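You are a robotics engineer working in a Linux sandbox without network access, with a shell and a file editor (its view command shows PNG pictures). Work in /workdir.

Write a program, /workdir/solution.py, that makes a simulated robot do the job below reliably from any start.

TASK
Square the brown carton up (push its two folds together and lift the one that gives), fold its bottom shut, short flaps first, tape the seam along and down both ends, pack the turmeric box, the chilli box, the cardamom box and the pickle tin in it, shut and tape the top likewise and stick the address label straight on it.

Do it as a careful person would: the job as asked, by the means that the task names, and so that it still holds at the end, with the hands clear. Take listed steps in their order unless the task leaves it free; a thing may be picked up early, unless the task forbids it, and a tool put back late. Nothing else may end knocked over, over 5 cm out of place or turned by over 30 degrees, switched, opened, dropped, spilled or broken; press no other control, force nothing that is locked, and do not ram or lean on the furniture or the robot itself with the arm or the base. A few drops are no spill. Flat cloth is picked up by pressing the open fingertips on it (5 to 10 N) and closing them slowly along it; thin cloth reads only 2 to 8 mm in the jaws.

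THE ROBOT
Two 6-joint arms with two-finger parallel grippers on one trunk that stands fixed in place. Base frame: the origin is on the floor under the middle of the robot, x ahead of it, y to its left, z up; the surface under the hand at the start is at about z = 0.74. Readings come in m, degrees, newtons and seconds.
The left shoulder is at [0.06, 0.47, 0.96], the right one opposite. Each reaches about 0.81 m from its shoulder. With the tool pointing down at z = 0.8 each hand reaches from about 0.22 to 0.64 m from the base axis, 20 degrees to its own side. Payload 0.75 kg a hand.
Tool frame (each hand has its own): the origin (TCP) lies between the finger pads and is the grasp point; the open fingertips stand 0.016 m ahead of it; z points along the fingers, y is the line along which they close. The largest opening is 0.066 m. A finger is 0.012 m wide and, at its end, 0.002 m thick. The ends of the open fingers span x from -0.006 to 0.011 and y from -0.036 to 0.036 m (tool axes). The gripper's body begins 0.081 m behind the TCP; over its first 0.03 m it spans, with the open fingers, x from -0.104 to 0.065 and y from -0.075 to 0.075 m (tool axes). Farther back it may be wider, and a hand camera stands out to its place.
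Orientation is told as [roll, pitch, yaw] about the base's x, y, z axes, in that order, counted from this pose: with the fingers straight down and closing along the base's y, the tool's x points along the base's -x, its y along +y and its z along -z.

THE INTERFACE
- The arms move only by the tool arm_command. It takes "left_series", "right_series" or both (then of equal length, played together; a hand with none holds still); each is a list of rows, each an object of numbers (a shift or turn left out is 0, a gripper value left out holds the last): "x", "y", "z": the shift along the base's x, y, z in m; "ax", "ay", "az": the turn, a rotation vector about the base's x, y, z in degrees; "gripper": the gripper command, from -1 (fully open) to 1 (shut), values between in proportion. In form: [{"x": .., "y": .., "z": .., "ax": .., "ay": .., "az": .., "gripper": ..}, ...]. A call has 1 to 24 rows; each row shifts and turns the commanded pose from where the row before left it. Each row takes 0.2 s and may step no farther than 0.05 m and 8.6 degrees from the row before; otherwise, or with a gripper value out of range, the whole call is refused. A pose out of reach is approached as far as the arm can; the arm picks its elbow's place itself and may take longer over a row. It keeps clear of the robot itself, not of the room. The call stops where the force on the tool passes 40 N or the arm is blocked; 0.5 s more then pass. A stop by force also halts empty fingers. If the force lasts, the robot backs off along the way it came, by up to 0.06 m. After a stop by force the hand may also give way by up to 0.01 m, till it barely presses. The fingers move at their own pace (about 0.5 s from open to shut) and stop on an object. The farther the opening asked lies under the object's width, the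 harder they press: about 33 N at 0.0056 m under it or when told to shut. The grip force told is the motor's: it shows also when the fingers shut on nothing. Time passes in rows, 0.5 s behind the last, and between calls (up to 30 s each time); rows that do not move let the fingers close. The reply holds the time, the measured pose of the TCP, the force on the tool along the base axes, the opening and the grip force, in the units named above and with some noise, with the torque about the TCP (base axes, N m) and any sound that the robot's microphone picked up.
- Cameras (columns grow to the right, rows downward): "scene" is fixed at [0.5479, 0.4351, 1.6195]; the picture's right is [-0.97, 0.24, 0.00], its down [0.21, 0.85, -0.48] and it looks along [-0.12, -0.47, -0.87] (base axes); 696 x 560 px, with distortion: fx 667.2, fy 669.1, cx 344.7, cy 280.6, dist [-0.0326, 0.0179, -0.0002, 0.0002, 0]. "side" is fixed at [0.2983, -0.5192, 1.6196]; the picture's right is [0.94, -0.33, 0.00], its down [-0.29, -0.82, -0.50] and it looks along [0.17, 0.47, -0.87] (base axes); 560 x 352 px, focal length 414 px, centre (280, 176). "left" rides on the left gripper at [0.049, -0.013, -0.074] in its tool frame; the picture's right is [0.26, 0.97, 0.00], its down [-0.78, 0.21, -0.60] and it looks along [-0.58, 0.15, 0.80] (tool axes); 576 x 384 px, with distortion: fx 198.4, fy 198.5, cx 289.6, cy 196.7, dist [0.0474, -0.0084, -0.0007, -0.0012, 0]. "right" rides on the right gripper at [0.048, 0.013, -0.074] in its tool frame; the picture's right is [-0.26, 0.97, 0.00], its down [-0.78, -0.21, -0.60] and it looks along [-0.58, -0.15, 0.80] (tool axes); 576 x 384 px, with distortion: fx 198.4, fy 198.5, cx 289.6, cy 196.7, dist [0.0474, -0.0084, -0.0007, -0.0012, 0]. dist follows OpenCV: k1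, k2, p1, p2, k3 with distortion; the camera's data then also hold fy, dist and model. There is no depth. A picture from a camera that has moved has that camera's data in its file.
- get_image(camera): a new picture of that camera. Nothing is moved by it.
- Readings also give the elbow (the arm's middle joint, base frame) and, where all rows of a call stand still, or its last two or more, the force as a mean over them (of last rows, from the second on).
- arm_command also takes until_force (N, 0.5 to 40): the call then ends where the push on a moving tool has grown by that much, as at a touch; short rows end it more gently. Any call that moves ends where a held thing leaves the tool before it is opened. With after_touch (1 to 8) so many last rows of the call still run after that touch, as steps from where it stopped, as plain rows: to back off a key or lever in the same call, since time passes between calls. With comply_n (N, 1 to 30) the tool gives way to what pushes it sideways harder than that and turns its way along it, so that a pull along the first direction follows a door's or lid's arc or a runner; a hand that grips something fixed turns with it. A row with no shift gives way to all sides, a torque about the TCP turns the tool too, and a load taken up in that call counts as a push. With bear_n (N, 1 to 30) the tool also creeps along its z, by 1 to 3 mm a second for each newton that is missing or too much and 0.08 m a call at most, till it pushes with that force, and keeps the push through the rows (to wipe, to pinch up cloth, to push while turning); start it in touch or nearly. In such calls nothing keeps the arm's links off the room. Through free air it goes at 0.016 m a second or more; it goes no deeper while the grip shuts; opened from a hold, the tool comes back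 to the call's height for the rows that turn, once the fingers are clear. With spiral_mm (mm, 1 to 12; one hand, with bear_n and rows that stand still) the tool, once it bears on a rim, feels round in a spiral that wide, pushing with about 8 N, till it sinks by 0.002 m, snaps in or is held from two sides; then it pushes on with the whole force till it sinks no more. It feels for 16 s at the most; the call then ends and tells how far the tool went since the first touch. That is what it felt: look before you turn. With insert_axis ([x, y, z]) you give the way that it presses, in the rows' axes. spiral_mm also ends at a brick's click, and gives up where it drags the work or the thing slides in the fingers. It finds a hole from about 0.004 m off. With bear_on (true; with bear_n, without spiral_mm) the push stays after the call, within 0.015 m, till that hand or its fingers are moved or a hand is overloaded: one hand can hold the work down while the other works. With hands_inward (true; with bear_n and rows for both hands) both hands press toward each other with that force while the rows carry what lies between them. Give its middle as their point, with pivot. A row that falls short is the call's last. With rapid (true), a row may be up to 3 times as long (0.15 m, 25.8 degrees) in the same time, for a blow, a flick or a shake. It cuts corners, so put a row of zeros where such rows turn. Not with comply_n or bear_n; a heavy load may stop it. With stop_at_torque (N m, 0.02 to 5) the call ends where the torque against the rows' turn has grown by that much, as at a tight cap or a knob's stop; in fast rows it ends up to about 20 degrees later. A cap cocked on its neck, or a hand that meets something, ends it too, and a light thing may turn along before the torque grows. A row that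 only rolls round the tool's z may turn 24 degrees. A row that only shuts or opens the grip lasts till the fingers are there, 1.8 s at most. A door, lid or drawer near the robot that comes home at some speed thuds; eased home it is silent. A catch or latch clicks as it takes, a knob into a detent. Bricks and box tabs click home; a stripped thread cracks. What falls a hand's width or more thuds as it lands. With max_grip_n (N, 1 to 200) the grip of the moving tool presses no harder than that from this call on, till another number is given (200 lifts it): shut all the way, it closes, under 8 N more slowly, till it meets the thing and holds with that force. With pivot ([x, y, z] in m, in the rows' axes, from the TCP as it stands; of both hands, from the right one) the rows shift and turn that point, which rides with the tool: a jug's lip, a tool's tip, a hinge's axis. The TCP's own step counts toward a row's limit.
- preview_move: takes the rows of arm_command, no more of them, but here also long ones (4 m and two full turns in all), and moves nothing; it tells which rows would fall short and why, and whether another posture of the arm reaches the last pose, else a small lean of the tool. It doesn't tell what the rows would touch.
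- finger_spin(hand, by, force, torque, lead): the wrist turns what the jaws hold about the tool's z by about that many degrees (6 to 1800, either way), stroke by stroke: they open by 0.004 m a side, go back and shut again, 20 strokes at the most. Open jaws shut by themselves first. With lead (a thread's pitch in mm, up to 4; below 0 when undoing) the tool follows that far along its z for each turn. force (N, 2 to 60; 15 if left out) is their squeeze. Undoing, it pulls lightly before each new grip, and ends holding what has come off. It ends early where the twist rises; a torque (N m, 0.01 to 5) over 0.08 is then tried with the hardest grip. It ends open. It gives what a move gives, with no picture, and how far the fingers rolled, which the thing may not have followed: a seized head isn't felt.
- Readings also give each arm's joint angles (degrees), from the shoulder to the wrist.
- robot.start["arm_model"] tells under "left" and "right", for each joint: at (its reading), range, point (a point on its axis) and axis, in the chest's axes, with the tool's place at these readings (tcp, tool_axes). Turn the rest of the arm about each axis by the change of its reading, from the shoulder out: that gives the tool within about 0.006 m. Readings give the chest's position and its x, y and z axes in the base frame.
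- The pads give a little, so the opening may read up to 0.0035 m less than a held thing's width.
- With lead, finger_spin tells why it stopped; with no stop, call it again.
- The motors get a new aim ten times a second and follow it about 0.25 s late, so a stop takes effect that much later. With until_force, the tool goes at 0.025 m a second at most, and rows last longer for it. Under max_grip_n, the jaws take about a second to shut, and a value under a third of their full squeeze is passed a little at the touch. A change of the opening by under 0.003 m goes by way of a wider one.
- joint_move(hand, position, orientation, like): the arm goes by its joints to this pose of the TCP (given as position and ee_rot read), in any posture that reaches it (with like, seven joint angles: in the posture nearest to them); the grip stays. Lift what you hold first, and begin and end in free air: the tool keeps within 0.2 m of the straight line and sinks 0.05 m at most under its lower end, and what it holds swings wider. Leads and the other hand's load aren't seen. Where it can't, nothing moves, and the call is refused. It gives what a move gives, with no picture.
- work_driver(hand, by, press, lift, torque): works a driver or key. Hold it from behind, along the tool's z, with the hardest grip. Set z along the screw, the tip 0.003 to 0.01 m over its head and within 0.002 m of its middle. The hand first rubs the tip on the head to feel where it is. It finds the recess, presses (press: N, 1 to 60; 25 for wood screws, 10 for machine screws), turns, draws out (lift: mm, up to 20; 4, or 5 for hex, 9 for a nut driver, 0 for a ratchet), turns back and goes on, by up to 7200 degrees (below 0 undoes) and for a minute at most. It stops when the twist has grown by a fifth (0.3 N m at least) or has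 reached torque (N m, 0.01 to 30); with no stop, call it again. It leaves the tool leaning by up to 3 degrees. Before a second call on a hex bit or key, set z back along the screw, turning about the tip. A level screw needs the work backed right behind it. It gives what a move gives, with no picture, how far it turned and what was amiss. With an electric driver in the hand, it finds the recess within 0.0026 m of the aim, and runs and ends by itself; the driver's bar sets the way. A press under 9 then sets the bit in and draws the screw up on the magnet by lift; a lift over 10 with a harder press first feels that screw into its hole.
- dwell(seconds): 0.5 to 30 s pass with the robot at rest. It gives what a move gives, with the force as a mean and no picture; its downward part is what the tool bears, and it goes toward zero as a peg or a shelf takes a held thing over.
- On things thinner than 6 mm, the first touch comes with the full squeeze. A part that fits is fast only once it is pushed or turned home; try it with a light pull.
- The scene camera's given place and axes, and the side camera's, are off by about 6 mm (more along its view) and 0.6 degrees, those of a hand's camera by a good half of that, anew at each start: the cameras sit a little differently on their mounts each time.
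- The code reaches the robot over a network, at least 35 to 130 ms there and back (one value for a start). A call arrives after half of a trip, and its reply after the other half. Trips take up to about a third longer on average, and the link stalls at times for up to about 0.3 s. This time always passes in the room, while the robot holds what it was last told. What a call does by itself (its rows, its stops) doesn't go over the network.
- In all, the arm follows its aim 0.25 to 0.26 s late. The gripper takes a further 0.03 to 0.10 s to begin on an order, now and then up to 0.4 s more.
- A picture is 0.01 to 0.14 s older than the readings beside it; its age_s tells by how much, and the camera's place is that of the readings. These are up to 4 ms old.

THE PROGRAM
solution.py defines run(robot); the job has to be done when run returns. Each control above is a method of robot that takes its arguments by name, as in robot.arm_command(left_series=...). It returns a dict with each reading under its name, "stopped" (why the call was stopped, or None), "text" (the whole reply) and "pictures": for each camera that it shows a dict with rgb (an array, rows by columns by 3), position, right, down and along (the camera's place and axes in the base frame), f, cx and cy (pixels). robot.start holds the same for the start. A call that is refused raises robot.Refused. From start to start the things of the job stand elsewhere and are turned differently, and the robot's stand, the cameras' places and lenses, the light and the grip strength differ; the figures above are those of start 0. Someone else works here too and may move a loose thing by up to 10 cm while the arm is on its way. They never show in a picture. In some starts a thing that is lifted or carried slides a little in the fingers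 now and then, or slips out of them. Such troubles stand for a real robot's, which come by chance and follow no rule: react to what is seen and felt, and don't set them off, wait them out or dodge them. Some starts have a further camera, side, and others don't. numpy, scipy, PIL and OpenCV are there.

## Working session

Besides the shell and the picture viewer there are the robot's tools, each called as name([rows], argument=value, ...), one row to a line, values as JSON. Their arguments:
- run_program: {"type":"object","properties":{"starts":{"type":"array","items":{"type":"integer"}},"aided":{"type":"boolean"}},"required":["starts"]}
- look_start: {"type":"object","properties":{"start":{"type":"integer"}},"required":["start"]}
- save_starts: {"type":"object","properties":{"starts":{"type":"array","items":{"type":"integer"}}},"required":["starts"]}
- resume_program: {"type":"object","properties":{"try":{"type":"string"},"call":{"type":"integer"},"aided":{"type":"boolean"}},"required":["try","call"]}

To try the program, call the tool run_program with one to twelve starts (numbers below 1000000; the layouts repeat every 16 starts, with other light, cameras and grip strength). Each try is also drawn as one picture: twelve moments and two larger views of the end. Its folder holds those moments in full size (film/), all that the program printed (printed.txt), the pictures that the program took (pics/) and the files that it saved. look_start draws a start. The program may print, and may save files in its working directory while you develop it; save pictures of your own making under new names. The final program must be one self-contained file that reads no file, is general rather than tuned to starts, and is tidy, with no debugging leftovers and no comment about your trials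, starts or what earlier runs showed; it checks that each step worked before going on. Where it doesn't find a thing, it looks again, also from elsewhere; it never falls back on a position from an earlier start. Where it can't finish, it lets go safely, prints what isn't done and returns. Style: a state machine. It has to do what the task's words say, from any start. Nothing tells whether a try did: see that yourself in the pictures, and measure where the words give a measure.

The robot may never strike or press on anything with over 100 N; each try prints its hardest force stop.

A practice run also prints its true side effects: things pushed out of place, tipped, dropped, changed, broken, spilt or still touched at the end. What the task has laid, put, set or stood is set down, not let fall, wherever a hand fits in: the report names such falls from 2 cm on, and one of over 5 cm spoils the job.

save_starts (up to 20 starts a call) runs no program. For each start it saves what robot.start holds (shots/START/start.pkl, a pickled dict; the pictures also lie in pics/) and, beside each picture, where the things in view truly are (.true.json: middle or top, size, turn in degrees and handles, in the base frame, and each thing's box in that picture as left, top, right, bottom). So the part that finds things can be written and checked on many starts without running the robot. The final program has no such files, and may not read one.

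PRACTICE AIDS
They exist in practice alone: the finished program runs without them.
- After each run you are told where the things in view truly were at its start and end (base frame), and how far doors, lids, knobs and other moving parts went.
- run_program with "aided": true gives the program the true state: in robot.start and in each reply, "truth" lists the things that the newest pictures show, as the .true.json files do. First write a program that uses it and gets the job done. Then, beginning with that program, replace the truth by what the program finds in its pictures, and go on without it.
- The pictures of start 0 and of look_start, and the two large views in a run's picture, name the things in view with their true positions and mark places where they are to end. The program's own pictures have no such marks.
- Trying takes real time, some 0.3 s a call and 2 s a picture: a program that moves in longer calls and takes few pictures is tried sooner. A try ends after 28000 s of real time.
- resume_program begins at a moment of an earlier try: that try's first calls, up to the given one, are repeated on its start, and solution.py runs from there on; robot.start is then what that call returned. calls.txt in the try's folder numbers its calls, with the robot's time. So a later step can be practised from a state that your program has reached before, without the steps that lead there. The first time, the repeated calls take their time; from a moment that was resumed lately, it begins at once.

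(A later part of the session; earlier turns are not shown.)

```bash
cd /workdir && ls && wc -l src/*.py && cat src/10_geometry.py src/20_arms.py
```

```text
__pycache__
bak
dev
pics
runs
shots
solution.py
src
start0
v
  142 src/10_geometry.py
  383 src/20_arms.py
  243 src/30_things.py
  301 src/40_sight.py
  117 src/50_bench.py
  547 src/60_job.py
  167 src/70_states.py
 1900 total
"""Square up a flat carton, tape its bottom, pack it, tape its top and label it.

Lengths are in metres and angles in degrees, in the robot's base frame.
"""
from collections import Counter, namedtuple
from dataclasses import dataclass, field, replace
from functools import lru_cache, partial

import cv2
import numpy as np
from scipy.spatial.transform import Rotation

AHEAD, LEFT, UP = np.eye(3)
NONE = np.zeros(3)


class Trouble(Exception):
    """A step did not work."""


# ---------------------------------------------------------------- geometry

def sin(angle):
    return np.sin(np.radians(angle))


def cos(angle):
    return np.cos(np.radians(angle))


def vec(*values):
    return np.array(values, float)


def norm(v):
    return float(np.linalg.norm(v))


def unit(v):
    return np.asarray(v, float) / norm(v)


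def heading(angle):
    return vec(cos(angle), sin(angle), 0)


def bearing(v):
    return float(np.degrees(np.arctan2(v[1], v[0])))


def wrap(angle, period=360):
    return (angle + period / 2) % period - period / 2


def turn(rotvec):
    return cv2.Rodrigues(np.radians(np.asarray(rotvec, float)))[0]


def rotvec(matrix):
    return np.degrees(Rotation.from_matrix(matrix).as_rotvec())


def about_y(angle):
    c, s = cos(angle), sin(angle)
    return np.array([[c, 0, s], [0, 1, 0], [-s, 0, c]])


def about_z(angle):
    c, s = cos(angle), sin(angle)
    return np.array([[c, -s, 0], [s, c, 0], [0, 0, 1]])


def tool_axes(along, camera_side):
    """The tool pointing `along`, with its camera towards `camera_side`."""
    z = unit(along)
    x = unit(camera_side - z * (camera_side @ z))
    return np.column_stack([x, np.cross(z, x), z])


def leaning(towards, tilt):
    """The tool tilted from straight down `towards` a level direction, camera underneath."""
    return tool_axes(towards * sin(tilt) - UP * cos(tilt), -towards * cos(tilt) - UP * sin(tilt))


class Frame(namedtuple("Frame", "place axes")):
    def at(self, point):
        return self.place + self.axes @ point

    def carrying(self, other):
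        return Frame(self.at(other.place), self.axes @ other.axes)


@lru_cache(maxsize=None)
def prism(sides):
    """The edges of the unit prism: their ends, and the outward normals of the two faces that meet there."""
    faces = [heading(360 * k / sides) for k in range(sides)]
    corners = [heading(360 * (k + 0.5) / sides) / cos(180 / sides) for k in range(sides)]
    edges = [(corners[k - 1] + up, corners[k] + up, faces[k], up) for k in range(sides) for up in (UP, -UP)]
    return np.array(edges + [(corners[k - 1] - UP, corners[k - 1] + UP, faces[k - 1], faces[k]) for k in range(sides)])


class Box(namedtuple("Box", "middle axes half sides", defaults=(4,))):
    """A box, or with many sides a cylinder about its third axis."""

    def at(self, local):
        return self.middle + (local * self.half) @ self.axes.T

    def local(self, points):
        return (points - self.middle) @ self.axes / self.half

    def distance(self, points):
        beyond = np.abs((points - self.middle) @ self.axes)
        if self.sides > 4:
            beyond[..., :2] = np.linalg.norm(beyond[..., :2], axis=-1, keepdims=True) * vec(1, 0)
        beyond -= self.half
        return np.linalg.norm(np.maximum(beyond, 0), axis=-1) + np.minimum(beyond.max(axis=-1), 0)

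    def hit(self, eye, points):
        """Whether the rays from the eye through the points meet the box."""
        start = self.local(eye)
        way = self.local(points) - start + 1e-12
        near, far = np.sort([(-1 - start) / way, (1 - start) / way], axis=0)
        return np.maximum(near.max(axis=-1), 0) < far.min(axis=-1)

    def outline(self, eye, spacing):
        """Local places along the outline that the eye sees, and its directions there."""
        edges = prism(self.sides)
        facing = edges[:, 2:] @ self.local(eye) > 1
        starts, ends = np.moveaxis(edges[facing[:, 0] != facing[:, 1], :2], 1, 0)
        ways = self.at(ends) - self.at(starts)
        lengths = np.linalg.norm(ways, axis=1)
        run = np.arange(spacing / 2, lengths.sum(), spacing)
        edge = np.searchsorted(np.cumsum(lengths), run)
        left = (np.cumsum(lengths)[edge] - run) / lengths[edge]
        return ends[edge] + (starts - ends)[edge] * left[:, None], ways[edge] / lengths[edge, None]


def clearance(balls, boxes):
    """The least gap between balls (rows of x, y, z, radius) and boxes."""
    return min((float((box.distance(balls[:, :3]) - balls[:, 3]).min()) for box in boxes), default=1.0)


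# ---------------------------------------------------------------- arms

WIDE = 0.066
FINGERTIP = vec(0.002, 0, 0.016)


class Goal(namedtuple("Goal", "place axes opening push", defaults=(None, None, None, NONE))):
    """Where an arm's working point is to go and the force it is to exert there; what is left out stays as it is."""

    def shifted(self, shift):
        return self._replace(place=self.place + shift)

    def pushing(self, force):
        return self._replace(push=force)


class Arm:
    """Kinematics of one arm, and what it was last told.

    True joint angles are the readings plus `offset`. Moves are planned in true
    angles and sent as the poses that the robot would read there.
    """
    ELBOW, FOREARM, HAND = vec(0.05955, 0, 0.3), 0.3, 0.1997
    LOW = vec(-170, -99, 33, -169, -100, -169)
    HIGH = vec(170, 65, 165, 169, 121, 169)
    OFFSET_SPREAD = vec(1.3, 0.6, 0.6, 2.7, 2.7, 2.7)
    FRICTION = vec(0.15, 0.85, 0.45, 0.05, 0.15, 0.15)  # how far each joint trails its aim
    STIFFNESS = np.radians(vec(50, 250, 227, 78, 60, 12))  # N m per degree

    def __init__(self, name):
        self.name = name
        self.sign = 1 if name == "right" else -1
        self.shoulder = vec(0.06, -0.47 * self.sign, 0.96)
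        self.offset = np.zeros(6)
        self.trailing = np.zeros(6)
        self.point, self.push = FINGERTIP, NONE
        self.reading = self.width = self.aim = self.told = None
        self.hold(None)

    def hold(self, thing, weight=0.0, balls=()):
        """Note what the hand holds, with balls round it in tool axes."""
        self.held, self.weight, self.load = thing, weight, np.reshape(balls, (-1, 4))

    def chain(self, q):
        """Elbow, wrist, TCP and tool axes."""
        upper = about_z(self.sign * q[0]) @ about_y(q[1])
        fore = upper @ about_y(q[2])
        axes = fore @ about_z(self.sign * q[3]) @ about_y(q[4]) @ about_z(self.sign * q[5])
        elbow = self.shoulder + upper @ self.ELBOW
        wrist = elbow + fore[:, 2] * self.FOREARM
        return elbow, wrist, wrist + axes[:, 2] * self.HAND, axes

    def pose(self, q):
        _, _, tcp, axes = self.chain(q)
        return Goal(tcp + axes @ self.point, axes)

    def postures(self, goal):
        """The joint angles, within their limits, that reach the goal."""
        wrist = goal.place - goal.axes @ (self.point + UP * self.HAND) - self.shoulder
        upper = norm(self.ELBOW)
        crook = np.degrees(np.arctan2(self.ELBOW[0], self.ELBOW[2]))
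        c = (wrist @ wrist - upper ** 2 - self.FOREARM ** 2) / (2 * upper * self.FOREARM)
        if abs(c) > 1:
            return []
        bend = np.degrees(np.arccos(c))
        lift = np.degrees(np.arctan2(norm(wrist[:2]), wrist[2])
                          - np.arctan2(self.FOREARM * sin(bend), upper + self.FOREARM * c))
        m = (about_z(bearing(wrist)) @ about_y(lift + bend)).T @ goal.axes
        pitch = np.degrees(np.arccos(np.clip(m[2, 2], -1, 1)))
        found = [vec(self.sign * bearing(wrist), lift - crook, bend + crook, self.sign * bearing(s * m[:, 2]),
                     s * pitch, self.sign * bearing(s * vec(-m[2, 0], m[2, 1]))) for s in (1, -1)]
        return [q for q in found if np.all((q - self.offset > self.LOW) & (q - self.offset < self.HIGH))]

    def follow(self, q, goal):
        """The posture for a goal near the pose at q, or None."""
        found = [p for p in self.postures(goal) if np.abs(p - q).max() < 60]
        return found[0] if found else None

    def balls(self, q, opening):
        """Balls round the fingers, hand, load and forearm."""
        elbow, wrist, tcp, axes = self.chain(q)
        hand = np.vstack([hand_balls(opening), self.load])
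        hand[:, :3] = tcp + hand[:, :3] @ axes.T
        return np.vstack([hand, np.c_[np.linspace(wrist, elbow, 7), np.full(7, 0.035)]])

    def room_along(self, path, boxes, bend=18):
        """The least gap to the boxes at the path's goals, in the best posture; -1 where it is out of reach."""
        def room(q):
            gaps = []
            for goal in path:
                q = self.follow(q, goal)
                if q is None or abs(q[4]) < bend:
                    return -1
                gaps.append(clearance(self.balls(q, WIDE), boxes))
            return min(gaps)
        return max(map(room, self.postures(path[0])), default=-1)

    def first_possible(self, paths):
        """The first of the paths that the arm can follow from where it is."""
        for path in paths:
            if plan_lines({self: path}, {self: self.aim}):
                return path
        raise Trouble("the %s arm does not reach" % self.name)

    def strain(self, q):
        """How far the joints yield to the push and to the load's weight."""
        def work(angles):
            _, _, tcp, axes = self.chain(angles)
            return (tcp + axes @ self.point) @ self.push + (tcp + axes @ self.point * 0.4)[2] * self.weight
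        return np.degrees([work(q + d) - work(q - d) for d in np.eye(6) / 2]) / self.STIFFNESS

    @property
    def goal(self):
        return self.pose(self.aim)._replace(push=self.push)

    @property
    def hand(self):
        return Frame(*self.chain(self.reading + self.offset)[2:])

    @property
    def now(self):
        return self.pose(self.reading + self.offset)

    def by(self, shift, opening=None):
        return Goal(self.goal.place + shift, None, opening)

    def back(self, distance, opening=None):
        return self.by(-self.goal.axes[:, 2] * distance, opening)

    def settle(self):
        """Take the readings as what the arm is being told; right only where it presses on nothing."""
        self.push = NONE
        self.told = self.chain(self.reading + self.FRICTION * self.trailing + self.strain(self.reading))[2:]

    def row(self, q, opening, push=NONE):
        """The row of arm_command that takes the arm on to the true angles q."""
        before = self.aim + self.strain(self.aim)
        self.aim, self.push = q, push
        q = q + self.strain(q)
        self.trailing = np.clip(self.trailing + (q - before) / 0.15, -1, 1)
        tcp, axes = self.chain(q - self.offset + self.FRICTION * self.trailing)[2:]
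        shift, twist = tcp - self.told[0], rotvec(axes @ self.told[1].T)
        shift *= 0.0499 / max(0.0499, norm(shift))
        twist *= 8.55 / max(8.55, norm(twist))
        self.told = self.told[0] + shift, turn(twist) @ self.told[1]
        row = dict(zip(("x", "y", "z", "ax", "ay", "az"), map(float, np.r_[shift, twist])))
        if opening is not None:
            row["gripper"] = float(np.clip(1 - 2 * opening / WIDE, -1, 1))
        return row


def hand_balls(opening):
    half = opening / 2
    side = [(x, half + r, z, r) for z, r, xs in ((0.012, 0.003, (-0.003, 0.008)), (-0.005, 0.004, (-0.008, 0.01)),
                                                 (-0.025, 0.007, (-0.011, 0.012)), (-0.05, 0.011, (-0.017, 0.017)))
            for x in xs] + [(0, 0.058, -0.095, 0.017), (0, 0.03, -0.095, 0.022)]
    middle = [(0.054, 0.013, -0.087, 0.012), (0.054, -0.013, -0.087, 0.012), (-0.081, 0, -0.105, 0.027),
              (-0.045, 0, -0.12, 0.02), (0, 0, -0.115, 0.033), (0, 0, -0.155, 0.033)]
    return np.array(side + [(x, -y, z, r) for x, y, z, r in side] + middle)


def between(start, end, part):
    return Goal(start.place + (end.place - start.place) * part,
                turn(rotvec(end.axes @ start.axes.T) * part) @ start.axes, end.opening,
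                start.push + (end.push - start.push) * part)


def completed(goal, before):
    if goal.place is None:
        goal = goal._replace(place=before.place, push=before.push)
    return goal._replace(axes=before.axes) if goal.axes is None else goal


def carried(goal, middle, *stages):
    """The goals of a hand on a thing that makes each (shift, turn about its middle) in turn."""
    path = [goal]
    for shift, twist in stages:
        count = int(norm(twist) / 6) + 1
        part = turn(twist / count)
        for _ in range(count):
            place, axes, _, push = path[-1]
            path.append(Goal(middle + part @ (place - middle) + shift / count, part @ axes, None, part @ push))
            middle = middle + shift / count
    return path[1:]


def plan_lines(paths, starts, step=0.035):
    """Rows of {arm: (angles, opening)} along straight lines through the goals, the arms in step.

    Gives None where a line leaves the arm's reach.
    """
    rows, q, pushes = [], dict(starts), {arm: arm.push for arm in paths}
    for k in range(max(map(len, paths.values()))):
        legs = {}
        for arm, path in paths.items():
            start = arm.pose(q[arm])._replace(push=pushes[arm])
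            legs[arm] = start, completed(path[k] if k < len(path) else Goal(), start)
            pushes[arm] = legs[arm][1].push
        count = 1.0
        for arm, (start, end) in legs.items():
            length, angle = norm(end.place - start.place), norm(rotvec(end.axes @ start.axes.T))
            count = max(count, length / step, angle / 7, (length + np.radians(angle) * norm(arm.point)) / 0.04,
                        norm(end.push - start.push) / 3)
        done, stride = 0.0, 1 / np.ceil(count)
        while done < 1 - 1e-6:
            for share in (1, 1 / 2, 1 / 4, 1 / 8, 1 / 16):
                part = min(1.0, done + stride * share)
                new = {arm: arm.follow(q[arm], between(*legs[arm], part)) for arm in paths}
                if all(p is not None and np.abs(p - q[arm]).max() < 12 for arm, p in new.items()):
                    break
            else:
                return None
            done, q = part, new
            rows.append({arm: (q[arm], *between(*legs[arm], part)[2:]) for arm in paths})
    return rows


def plan_swing(arm, postures):
    """Joint angles, row by row, straight from each posture to the next."""
    rows = []
    for start, end in zip(postures, postures[1:]):
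        poses = [arm.chain(q)[2:] for q in np.linspace(start, end, 9)]
        pace = max(max(norm(b[0] - a[0]) / 0.042, norm(rotvec(b[1] @ a[1].T)) / 7.5) for a, b in zip(poses, poses[1:]))
        rows += list(np.linspace(start, end, int(max(8 * pace, np.abs(end - start).max() / 11)) + 2)[1:])
    return rows


class Body:
    """Both arms, moved through the robot's controls."""
    REST = vec(5, -35, 105, 0, 80, 0)

    def __init__(self, robot, obstacles):
        self.robot = robot
        self.obstacles = obstacles
        self.left, self.right = self.arms = Arm("left"), Arm("right")
        self.take(robot.start)
        for arm in self.arms:
            self.start_afresh(arm)

    def take(self, reply):
        for arm in self.arms:
            arm.reading = np.delete(np.asarray(reply[arm.name + "_joint angles"], float), 2)
            arm.width = reply[arm.name + "_gripper_width"]
        self.time = reply["t"]

    @staticmethod
    def start_afresh(arm):
        arm.settle()
        arm.aim = arm.reading + arm.offset

    def play(self, rows, **options):
        """Send planned rows; tells whether they ran to their end."""
        for first in range(0, len(rows), 24):
            part, began = rows[first:first + 24], self.time
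            series = {arm.name + "_series": [arm.row(*row[arm]) for row in part] for arm in part[0]}
            reply = self.robot.arm_command(**series, **options)
            self.take(reply)
            if reply["stopped"] or self.time - began < 0.2 * len(part):
                for arm in part[0]:
                    self.start_afresh(arm)
                return False
        return True

    def move(self, left=None, right=None, step=0.035, may_stop=False, **options):
        """Go along straight lines through a goal, or a list of goals, for either hand."""
        paths = {arm: [path] if isinstance(path, Goal) else path
                 for arm, path in zip(self.arms, (left, right)) if path is not None}
        rows = plan_lines(paths, {arm: arm.aim for arm in paths}, step)
        if rows is None:
            raise Trouble("a move leads out of reach")
        ended = self.play(rows, **options)
        if not ended and not may_stop:
            raise Trouble("a move was stopped")
        return ended

    def move_one(self, arm, path, **options):
        return self.move(**{arm.name: path}, **options)

    def correct(self, *arms):
        """In free air, take out what the hands have come to rest beside their goals."""
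        for _ in range(2):
            off = [arm for arm in arms if norm(arm.now.place - arm.goal.place) > 0.0025]
            for arm in arms:
                arm.settle()
            if not off:
                return
            goals = {arm.name: arm.goal for arm in off}
            for arm in off:
                self.start_afresh(arm)
            self.move(**goals)

    def room(self, arm, q, opening):
        """How near the arm in this posture comes to things or to the other arm."""
        other = self.right if arm is self.left else self.left
        mine, theirs = arm.balls(q, opening), other.balls(other.aim, other.width)
        gaps = np.linalg.norm(mine[:, None, :3] - theirs[:, :3], axis=2) - mine[:, 3:] - theirs[:, 3]
        return min(clearance(mine, self.obstacles()), float(gaps.min()) - 0.015)

    def swing(self, arm, end, opening=None):
        """Go through free air to a posture, by a higher way where things lie between."""
        width = max(arm.width, opening or 0)

        def raised(q, height):
            place, axes = arm.pose(q)[:2]
            inwards = unit((arm.shoulder - place) * vec(1, 1, 0))
            for nearer in (0, 0.05, 0.1):
                for p in arm.postures(Goal(place + UP * height + inwards * nearer, axes)):
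                    if np.abs(p - q).max() < 60:
                        return p
            return q + vec(0, -110 * height, 0, 0, 0, 0)

        ways = [[]] + [way for h in (0.06, 0.13, 0.22) for a, b in [(raised(arm.aim, h), raised(end, h))]
                       for way in ([a], [b], [a, b], [a, self.REST, b])]
        needed = min(0.03, self.room(arm, arm.aim, width), self.room(arm, end, width)) - 0.003
        best = None
        for way in ways:
            rows = plan_swing(arm, [arm.aim] + way + [end])
            room = min(self.room(arm, q, width) for q in rows)
            if best is None or room > best[0]:
                best = room, rows
            if room >= needed:
                break
        if best[0] < min(needed, 0.005):
            raise Trouble("no free way for the %s arm" % arm.name)
        bent = np.array([abs(q[4] - arm.offset[4]) > 14 for q in best[1]])
        for rows in np.split(best[1], np.flatnonzero(np.diff(bent)) + 1):
            if abs(rows[0][4] - arm.offset[4]) <= 14:
                self.by_joints(arm, rows[-1])
            elif not self.play([{arm: (q, opening)} for q in rows]):
                raise Trouble("the %s arm was stopped on its way" % arm.name)
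        arm.settle()

    def swing_both(self, *ends):
        """Take both arms at once, in an upward bow, to postures high over the table and each on its own side."""
        count = max(len(plan_swing(arm, [arm.aim, end])) for arm, end in zip(self.arms, ends))
        bow = vec(0, -min(count * 0.6, 12), 0, 0, 0, 0)
        rows = [{arm: (arm.aim + (end - arm.aim) * part + bow * sin(180 * part), WIDE)
                 for arm, end in zip(self.arms, ends)} for part in np.linspace(0, 1, int(count * 1.2) + 2)[1:]]
        if not self.play(rows + rows[-1:]):
            raise Trouble("an arm was stopped on its way")

    def by_joints(self, arm, q):
        """Go straight to a posture by the joints, as the wrist must where it is nearly stretched."""
        tcp, axes = arm.chain(q - arm.offset)[2:]
        told = Rotation.from_matrix(axes @ np.diag([-1.0, 1, -1])).as_euler("xyz", degrees=True)
        self.take(self.robot.joint_move(hand=arm.name, position=tcp.tolist(), orientation=told.tolist(),
                                        like=np.insert(q - arm.offset, 2, 0).tolist()))
        arm.aim, arm.told = q, (tcp, axes)

    def choose(self, arm, paths, touching, fitting=np.any):
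        """The first path, with its starting posture, that keeps the wrist bent and meets nothing but `touching`.

        Failing that, the one that comes nearest to it; None if none can be followed.
        """
        best, boxes = None, self.obstacles(touching, "table")
        for path in paths:
            for q in sorted(filter(fitting, arm.postures(path[0])), key=lambda p: np.abs(p - arm.aim).sum()):
                postures = [row[arm][0] for row in plan_lines({arm: path}, {arm: q}) or ()]
                room = min((clearance(arm.balls(p, path[0].opening or arm.width), boxes) for p in postures), default=-1)
                if room > -0.016:
                    lack = max(18 - min(abs(p[4]) for p in postures), 0) + max(0.004 - room, 0) * 3000
                    if not lack:
                        return path, q
                    if best is None or lack < best[0] - 1:
                        best = lack, path, q
        return best and best[1:]

    def approach(self, arm, paths, touching="carton", fitting=np.any):
        """Go through free air to the start of the best of these paths, and give that path."""
        chosen = self.choose(arm, paths, touching, fitting)
        if not chosen:
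            raise Trouble("the %s arm has no way to the %s" % (arm.name, touching))
        path, q = chosen
        self.swing(arm, q, path[0].opening)
        self.correct(arm)
        return path

    def rest(self, *arms):
        for arm in arms:
            if np.abs(arm.aim - self.REST).max() > 10:
                self.swing(arm, self.REST)
```

```bash
cd /workdir && cat src/30_things.py
```

```text
# ---------------------------------------------------------------- things

TABLE = 0.74
Table = namedtuple("Table", "height near left")  # with the x of its near edge and the y of its left one


@dataclass
class Thing:
    """Something on the table. Its `solids` are coloured shapes to know it by, the most telling one first."""
    x: float
    y: float
    yaw: float
    table: float

    YAWS = range(-48, 49, 12)  # to try in a search
    AREA = (0.24, 0.74), (-0.25, 0.55)  # to search in
    SPREAD = (0.02, 0.02, 15)  # of its values, from one look to the next

    @property
    def values(self):
        return vec(self.x, self.y, self.yaw)

    def with_values(self, values):
        return replace(self, x=values[0], y=values[1], yaw=values[2])

    @property
    def foot(self):
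        return vec(self.x, self.y, self.table)

    def become(self, other):
        """Take on what was seen; gives how far that moves it."""
        moved = norm(other.foot - self.foot) + abs(np.radians(other.yaw - self.yaw)) * self.patch()[1].half.max()
        vars(self).update(vars(other))
        return moved

    def forms(self):
        """What it may look like after a mishap."""
        return [self]

    def patch(self):
        """The colour and the rough shape to search for."""
        return self.solids()[0]

    def boxes(self):
        """What the arms have to keep clear of."""
        return [box for _, box in self.solids()]


class Flat(Thing):
    """The flat carton, from the middle of the fold that lies on the table; `yaw` points to its top flaps."""
    AREA = (0.24, 0.76), (-0.72, 0.3)
    # Each wall: where along the carton and how high its two folds lie, and half its own height.
    WALLS = (((0, 0.002), (0.24, 0.002), 0.0515), ((-0.17, 0.008), (0, 0.002), 0.0475),
             ((0.07, 0.012), (0.24, 0.006), 0.0475), ((-0.17, 0.012), (0.07, 0.012), 0.0515))

    @property
    def along(self):
        return heading(self.yaw + 90)

    def at(self, along, ahead, up):
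        return self.foot + UP * up + self.along * along + heading(self.yaw) * ahead

    def forms(self):
        return [self, Carton(self.x, self.y, 0, self.table)]

    def patch(self):
        return "card", Box(self.at(0.035, 0, 0.007), about_z(self.yaw), vec(0.1365, 0.205, 0.007))

    def boxes(self):
        return [self.patch()[1]]

    def solids(self):
        """Each wall, and the strip that its two flaps make."""
        found = []
        for (a, low), (b, high), half in self.WALLS:
            start, end = self.at(a, 0, low), self.at(b, 0, high)
            way, ahead = unit(end - start), heading(self.yaw)
            wall = Box((start + end) / 2, np.column_stack([ahead, way, np.cross(ahead, way)]),
                       vec(half, norm(end - start) / 2, Carton.BOARD / 2))
            found += [("card", wall), ("card", wall._replace(half=wall.half + vec(Carton.FLAP, -Carton.BOARD, 0)))]
        return found


@dataclass
class Carton(Thing):
    """The standing carton.

    `along` runs down the seam to the end on the robot's left, `across` to the
    far side; `rim` is the height of the upper short flaps' folds.
    """
    upright: bool = False  # on its shut bottom, not on its open top flaps
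    corner: float = 90.0  # the angle in the near left corner
    flaps: np.ndarray = field(default_factory=lambda: np.zeros(4))  # how far left, right, near and far are folded in

    LENGTH, WIDTH, DEPTH, FLAP, BOARD = 0.244, 0.174, 0.094, 0.085, 0.0035
    STEP = 0.004  # the long flaps fold this much beyond the short ones
    YAWS, AREA, SPREAD = range(-80, 100, 20), Flat.AREA, Thing.SPREAD + (6, 8, 8, 8, 8)

    @property
    def values(self):
        return vec(self.x, self.y, self.yaw, self.corner, *self.flaps)

    def with_values(self, values):
        return replace(super().with_values(values), corner=values[3], flaps=np.array(values[4:]))

    @property
    def rim(self):
        return self.table + self.DEPTH + self.STEP + (self.BOARD / 2 if self.upright else self.FLAP)

    @property
    def along(self):
        return heading(self.yaw + 90)

    @property
    def across(self):
        return heading(self.yaw)

    def at(self, along, across, up):
        return vec(self.x, self.y, self.rim + up) + self.along * along + heading(self.yaw + self.corner - 90) * across

    def forms(self):
        if not self.upright and self.flaps.max() < 20:
            return [self, Flat(self.x, self.y, 0, self.table)]
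        return [self] + [replace(self, flaps=vec(*flaps)) for flaps in
                         ((45, 55, 0, 0), (45, 90, 0, 0), (45, 90, 35, 0), (80, 90, 35, 35), (90, 90, 90, 90))]

    def patch(self):
        half = (self.rim - self.table) / 2
        return "card", Box(self.foot + UP * half, about_z(self.yaw), vec(self.WIDTH / 2, self.LENGTH / 2, half))

    def solids(self):
        """The floor, the four walls, down to the table, and the four upper flaps."""
        walls, flaps = [Box(self.foot + UP * self.BOARD, about_z(self.yaw), vec(0.085, 0.118, self.BOARD / 2))], []
        ends = heading(self.yaw + self.corner)
        for middle, outwards, width, angle in zip(
                (self.at(self.LENGTH / 2, 0, 0), self.at(-self.LENGTH / 2, 0, 0),
                 self.at(0, -self.WIDTH / 2, self.STEP), self.at(0, self.WIDTH / 2, self.STEP)),
                (ends, -ends, -self.across, self.across), (self.WIDTH, self.WIDTH, self.LENGTH, self.LENGTH),
                self.flaps):
            axes, height = about_z(bearing(outwards)), middle[2] - self.table
            walls.append(Box(middle - UP * height / 2, axes, vec(self.BOARD, width, height) / 2))
            axes = axes @ about_y(-angle)
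            flaps.append(Box(middle + axes[:, 2] * self.FLAP / 2, axes,
                             vec(self.BOARD, width - 3 * self.BOARD, self.FLAP) / 2))
        return [("card", panel) for panel in walls + flaps]


class Gun(Thing):
    """The tape gun, from its handle. Its axes run to the nose, to the roll's side, and along the roller."""
    YAWS, AREA = range(-45, 61, 15), ((0.3, 0.85), (-0.85, -0.25))
    ROLLER, GRIP, WEIGHT = vec(0.2355, -0.0325, 0), vec(0.048, 0, -0.007), 4.0
    PARTS = (("red", (0.132, 0.0263, 0.025), (0.0373, 0.0373, 0.001), 24),
             ("red", (0.0076, 0, 0), (0.0647, 0.0098, 0.0147), 4),
             ("tape", (0.132, 0.0263, 0), (0.0528, 0.0528, 0.0248), 24),
             ("tape", ROLLER, (0.012, 0.012, 0.0248), 12))
    BALLS = np.array([(-0.05, 0, 0, 0.025), (0, 0, 0, 0.025), (0.132, 0.0275, 0, 0.056), (0.225, -0.025, 0, 0.028)])

    @property
    def frame(self):
        return Frame(self.foot + UP * 0.029, about_z(self.yaw))

    @classmethod
    def in_jaws(cls, values):
        """Its frame in tool axes, where it has slid and turned by these values since it was gripped."""
        axes = turn(values[3:]) @ np.diag([1.0, -1, -1])
        return Frame(values[:3] - axes @ cls.GRIP, axes)

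    def solids(self, frame=None):
        frame = frame or self.frame
        return [(kind, Box(frame.at(middle), frame.axes, vec(*half), sides)) for kind, middle, half, sides in self.PARTS]

    def boxes(self):
        frame = self.frame
        return [self.solids()[1][1], Box(frame.at((0.16, 0.018, 0)), frame.axes, vec(0.09, 0.063, 0.029))]


GOODS = {"turmeric box": ("yellow", (0.09, 0.05, 0.034)), "chilli box": ("red", (0.09, 0.05, 0.034)),
         "cardamom box": ("green", (0.075, 0.045, 0.03)), "pickle tin": ("tin", (0.056, 0.056, 0.042))}

# How a good is gripped: tilted along it, tilted across it, rolled about the fingers, and how far behind its middle.
Hold = namedtuple("Hold", "tilt aside roll behind", defaults=(0, 0, 0.0))


@dataclass
class Good(Thing):
    """A thing to be packed; the jaws take it across its second size."""
    name: str
    lie: tuple = (0, 1, 2)  # which of its sizes run along it, across it and up

    YAWS, ROUNDING = range(0, 180, 15), 0.00045
    LIES = (0, 1, 2), (0, 2, 1), (1, 2, 0)

    @property
    def size(self):
        return np.take(GOODS[self.name][1], self.lie)

    @property
    def round(self):
        return self.size[0] == self.size[1]

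    @property
    def grip_height(self):
        return max(0.025, self.size[2] - 0.025)

    def forms(self):
        return [replace(self, lie=lie) for lie in self.LIES]

    def solids(self):
        kind, size = GOODS[self.name]
        axes = about_z(0 if self.round else self.yaw) @ np.eye(3)[list(self.lie)]
        return [(kind, Box(self.foot + UP * self.size[2] / 2, axes, vec(*size) / 2 - self.ROUNDING,
                           24 if kind == "tin" else 4))]

    def balls(self):
        middle = self.foot + UP * self.size[2] / 2
        reach = heading(self.yaw) * (self.size[0] - self.size[1] * 0.9) / 2
        return np.array([(*(middle + reach * k), self.size[1] * 0.55) for k in (-1, 0, 1)])

    def turns(self):
        """The same good under each yaw that it looks the same in."""
        return [replace(self, yaw=self.yaw + a) for a in range(0, 360, 30 if self.round else 180)]

    def grasp(self, hold, lift=0.0, opening=None):
        towards = heading(self.yaw)
        axes = turn(towards * hold.aside) @ leaning(towards, hold.tilt) @ about_z(hold.roll)
        tcp = self.foot + UP * (self.grip_height + lift) - towards * hold.behind
        return Goal(tcp + axes @ FINGERTIP, axes, opening)


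class Feeder(Thing):
    """The label feeder, from the label's middle; `yaw` points away from the label's free end."""
    LABEL, HEIGHT = vec(0.115, 0.077, 0.0002), 0.0755
    AREA = (0.4, 0.82), (-0.25, 0.55)

    def solids(self):
        return [("paper", Box(self.foot + UP * self.HEIGHT, about_z(self.yaw), self.LABEL / 2))]

    def boxes(self):
        axes = about_z(self.yaw)
        return super().boxes() + [Box(self.foot + axes @ vec(0.026, 0, self.HEIGHT / 2), axes,
                                      vec(0.118, 0.12, self.HEIGHT) / 2)]
```

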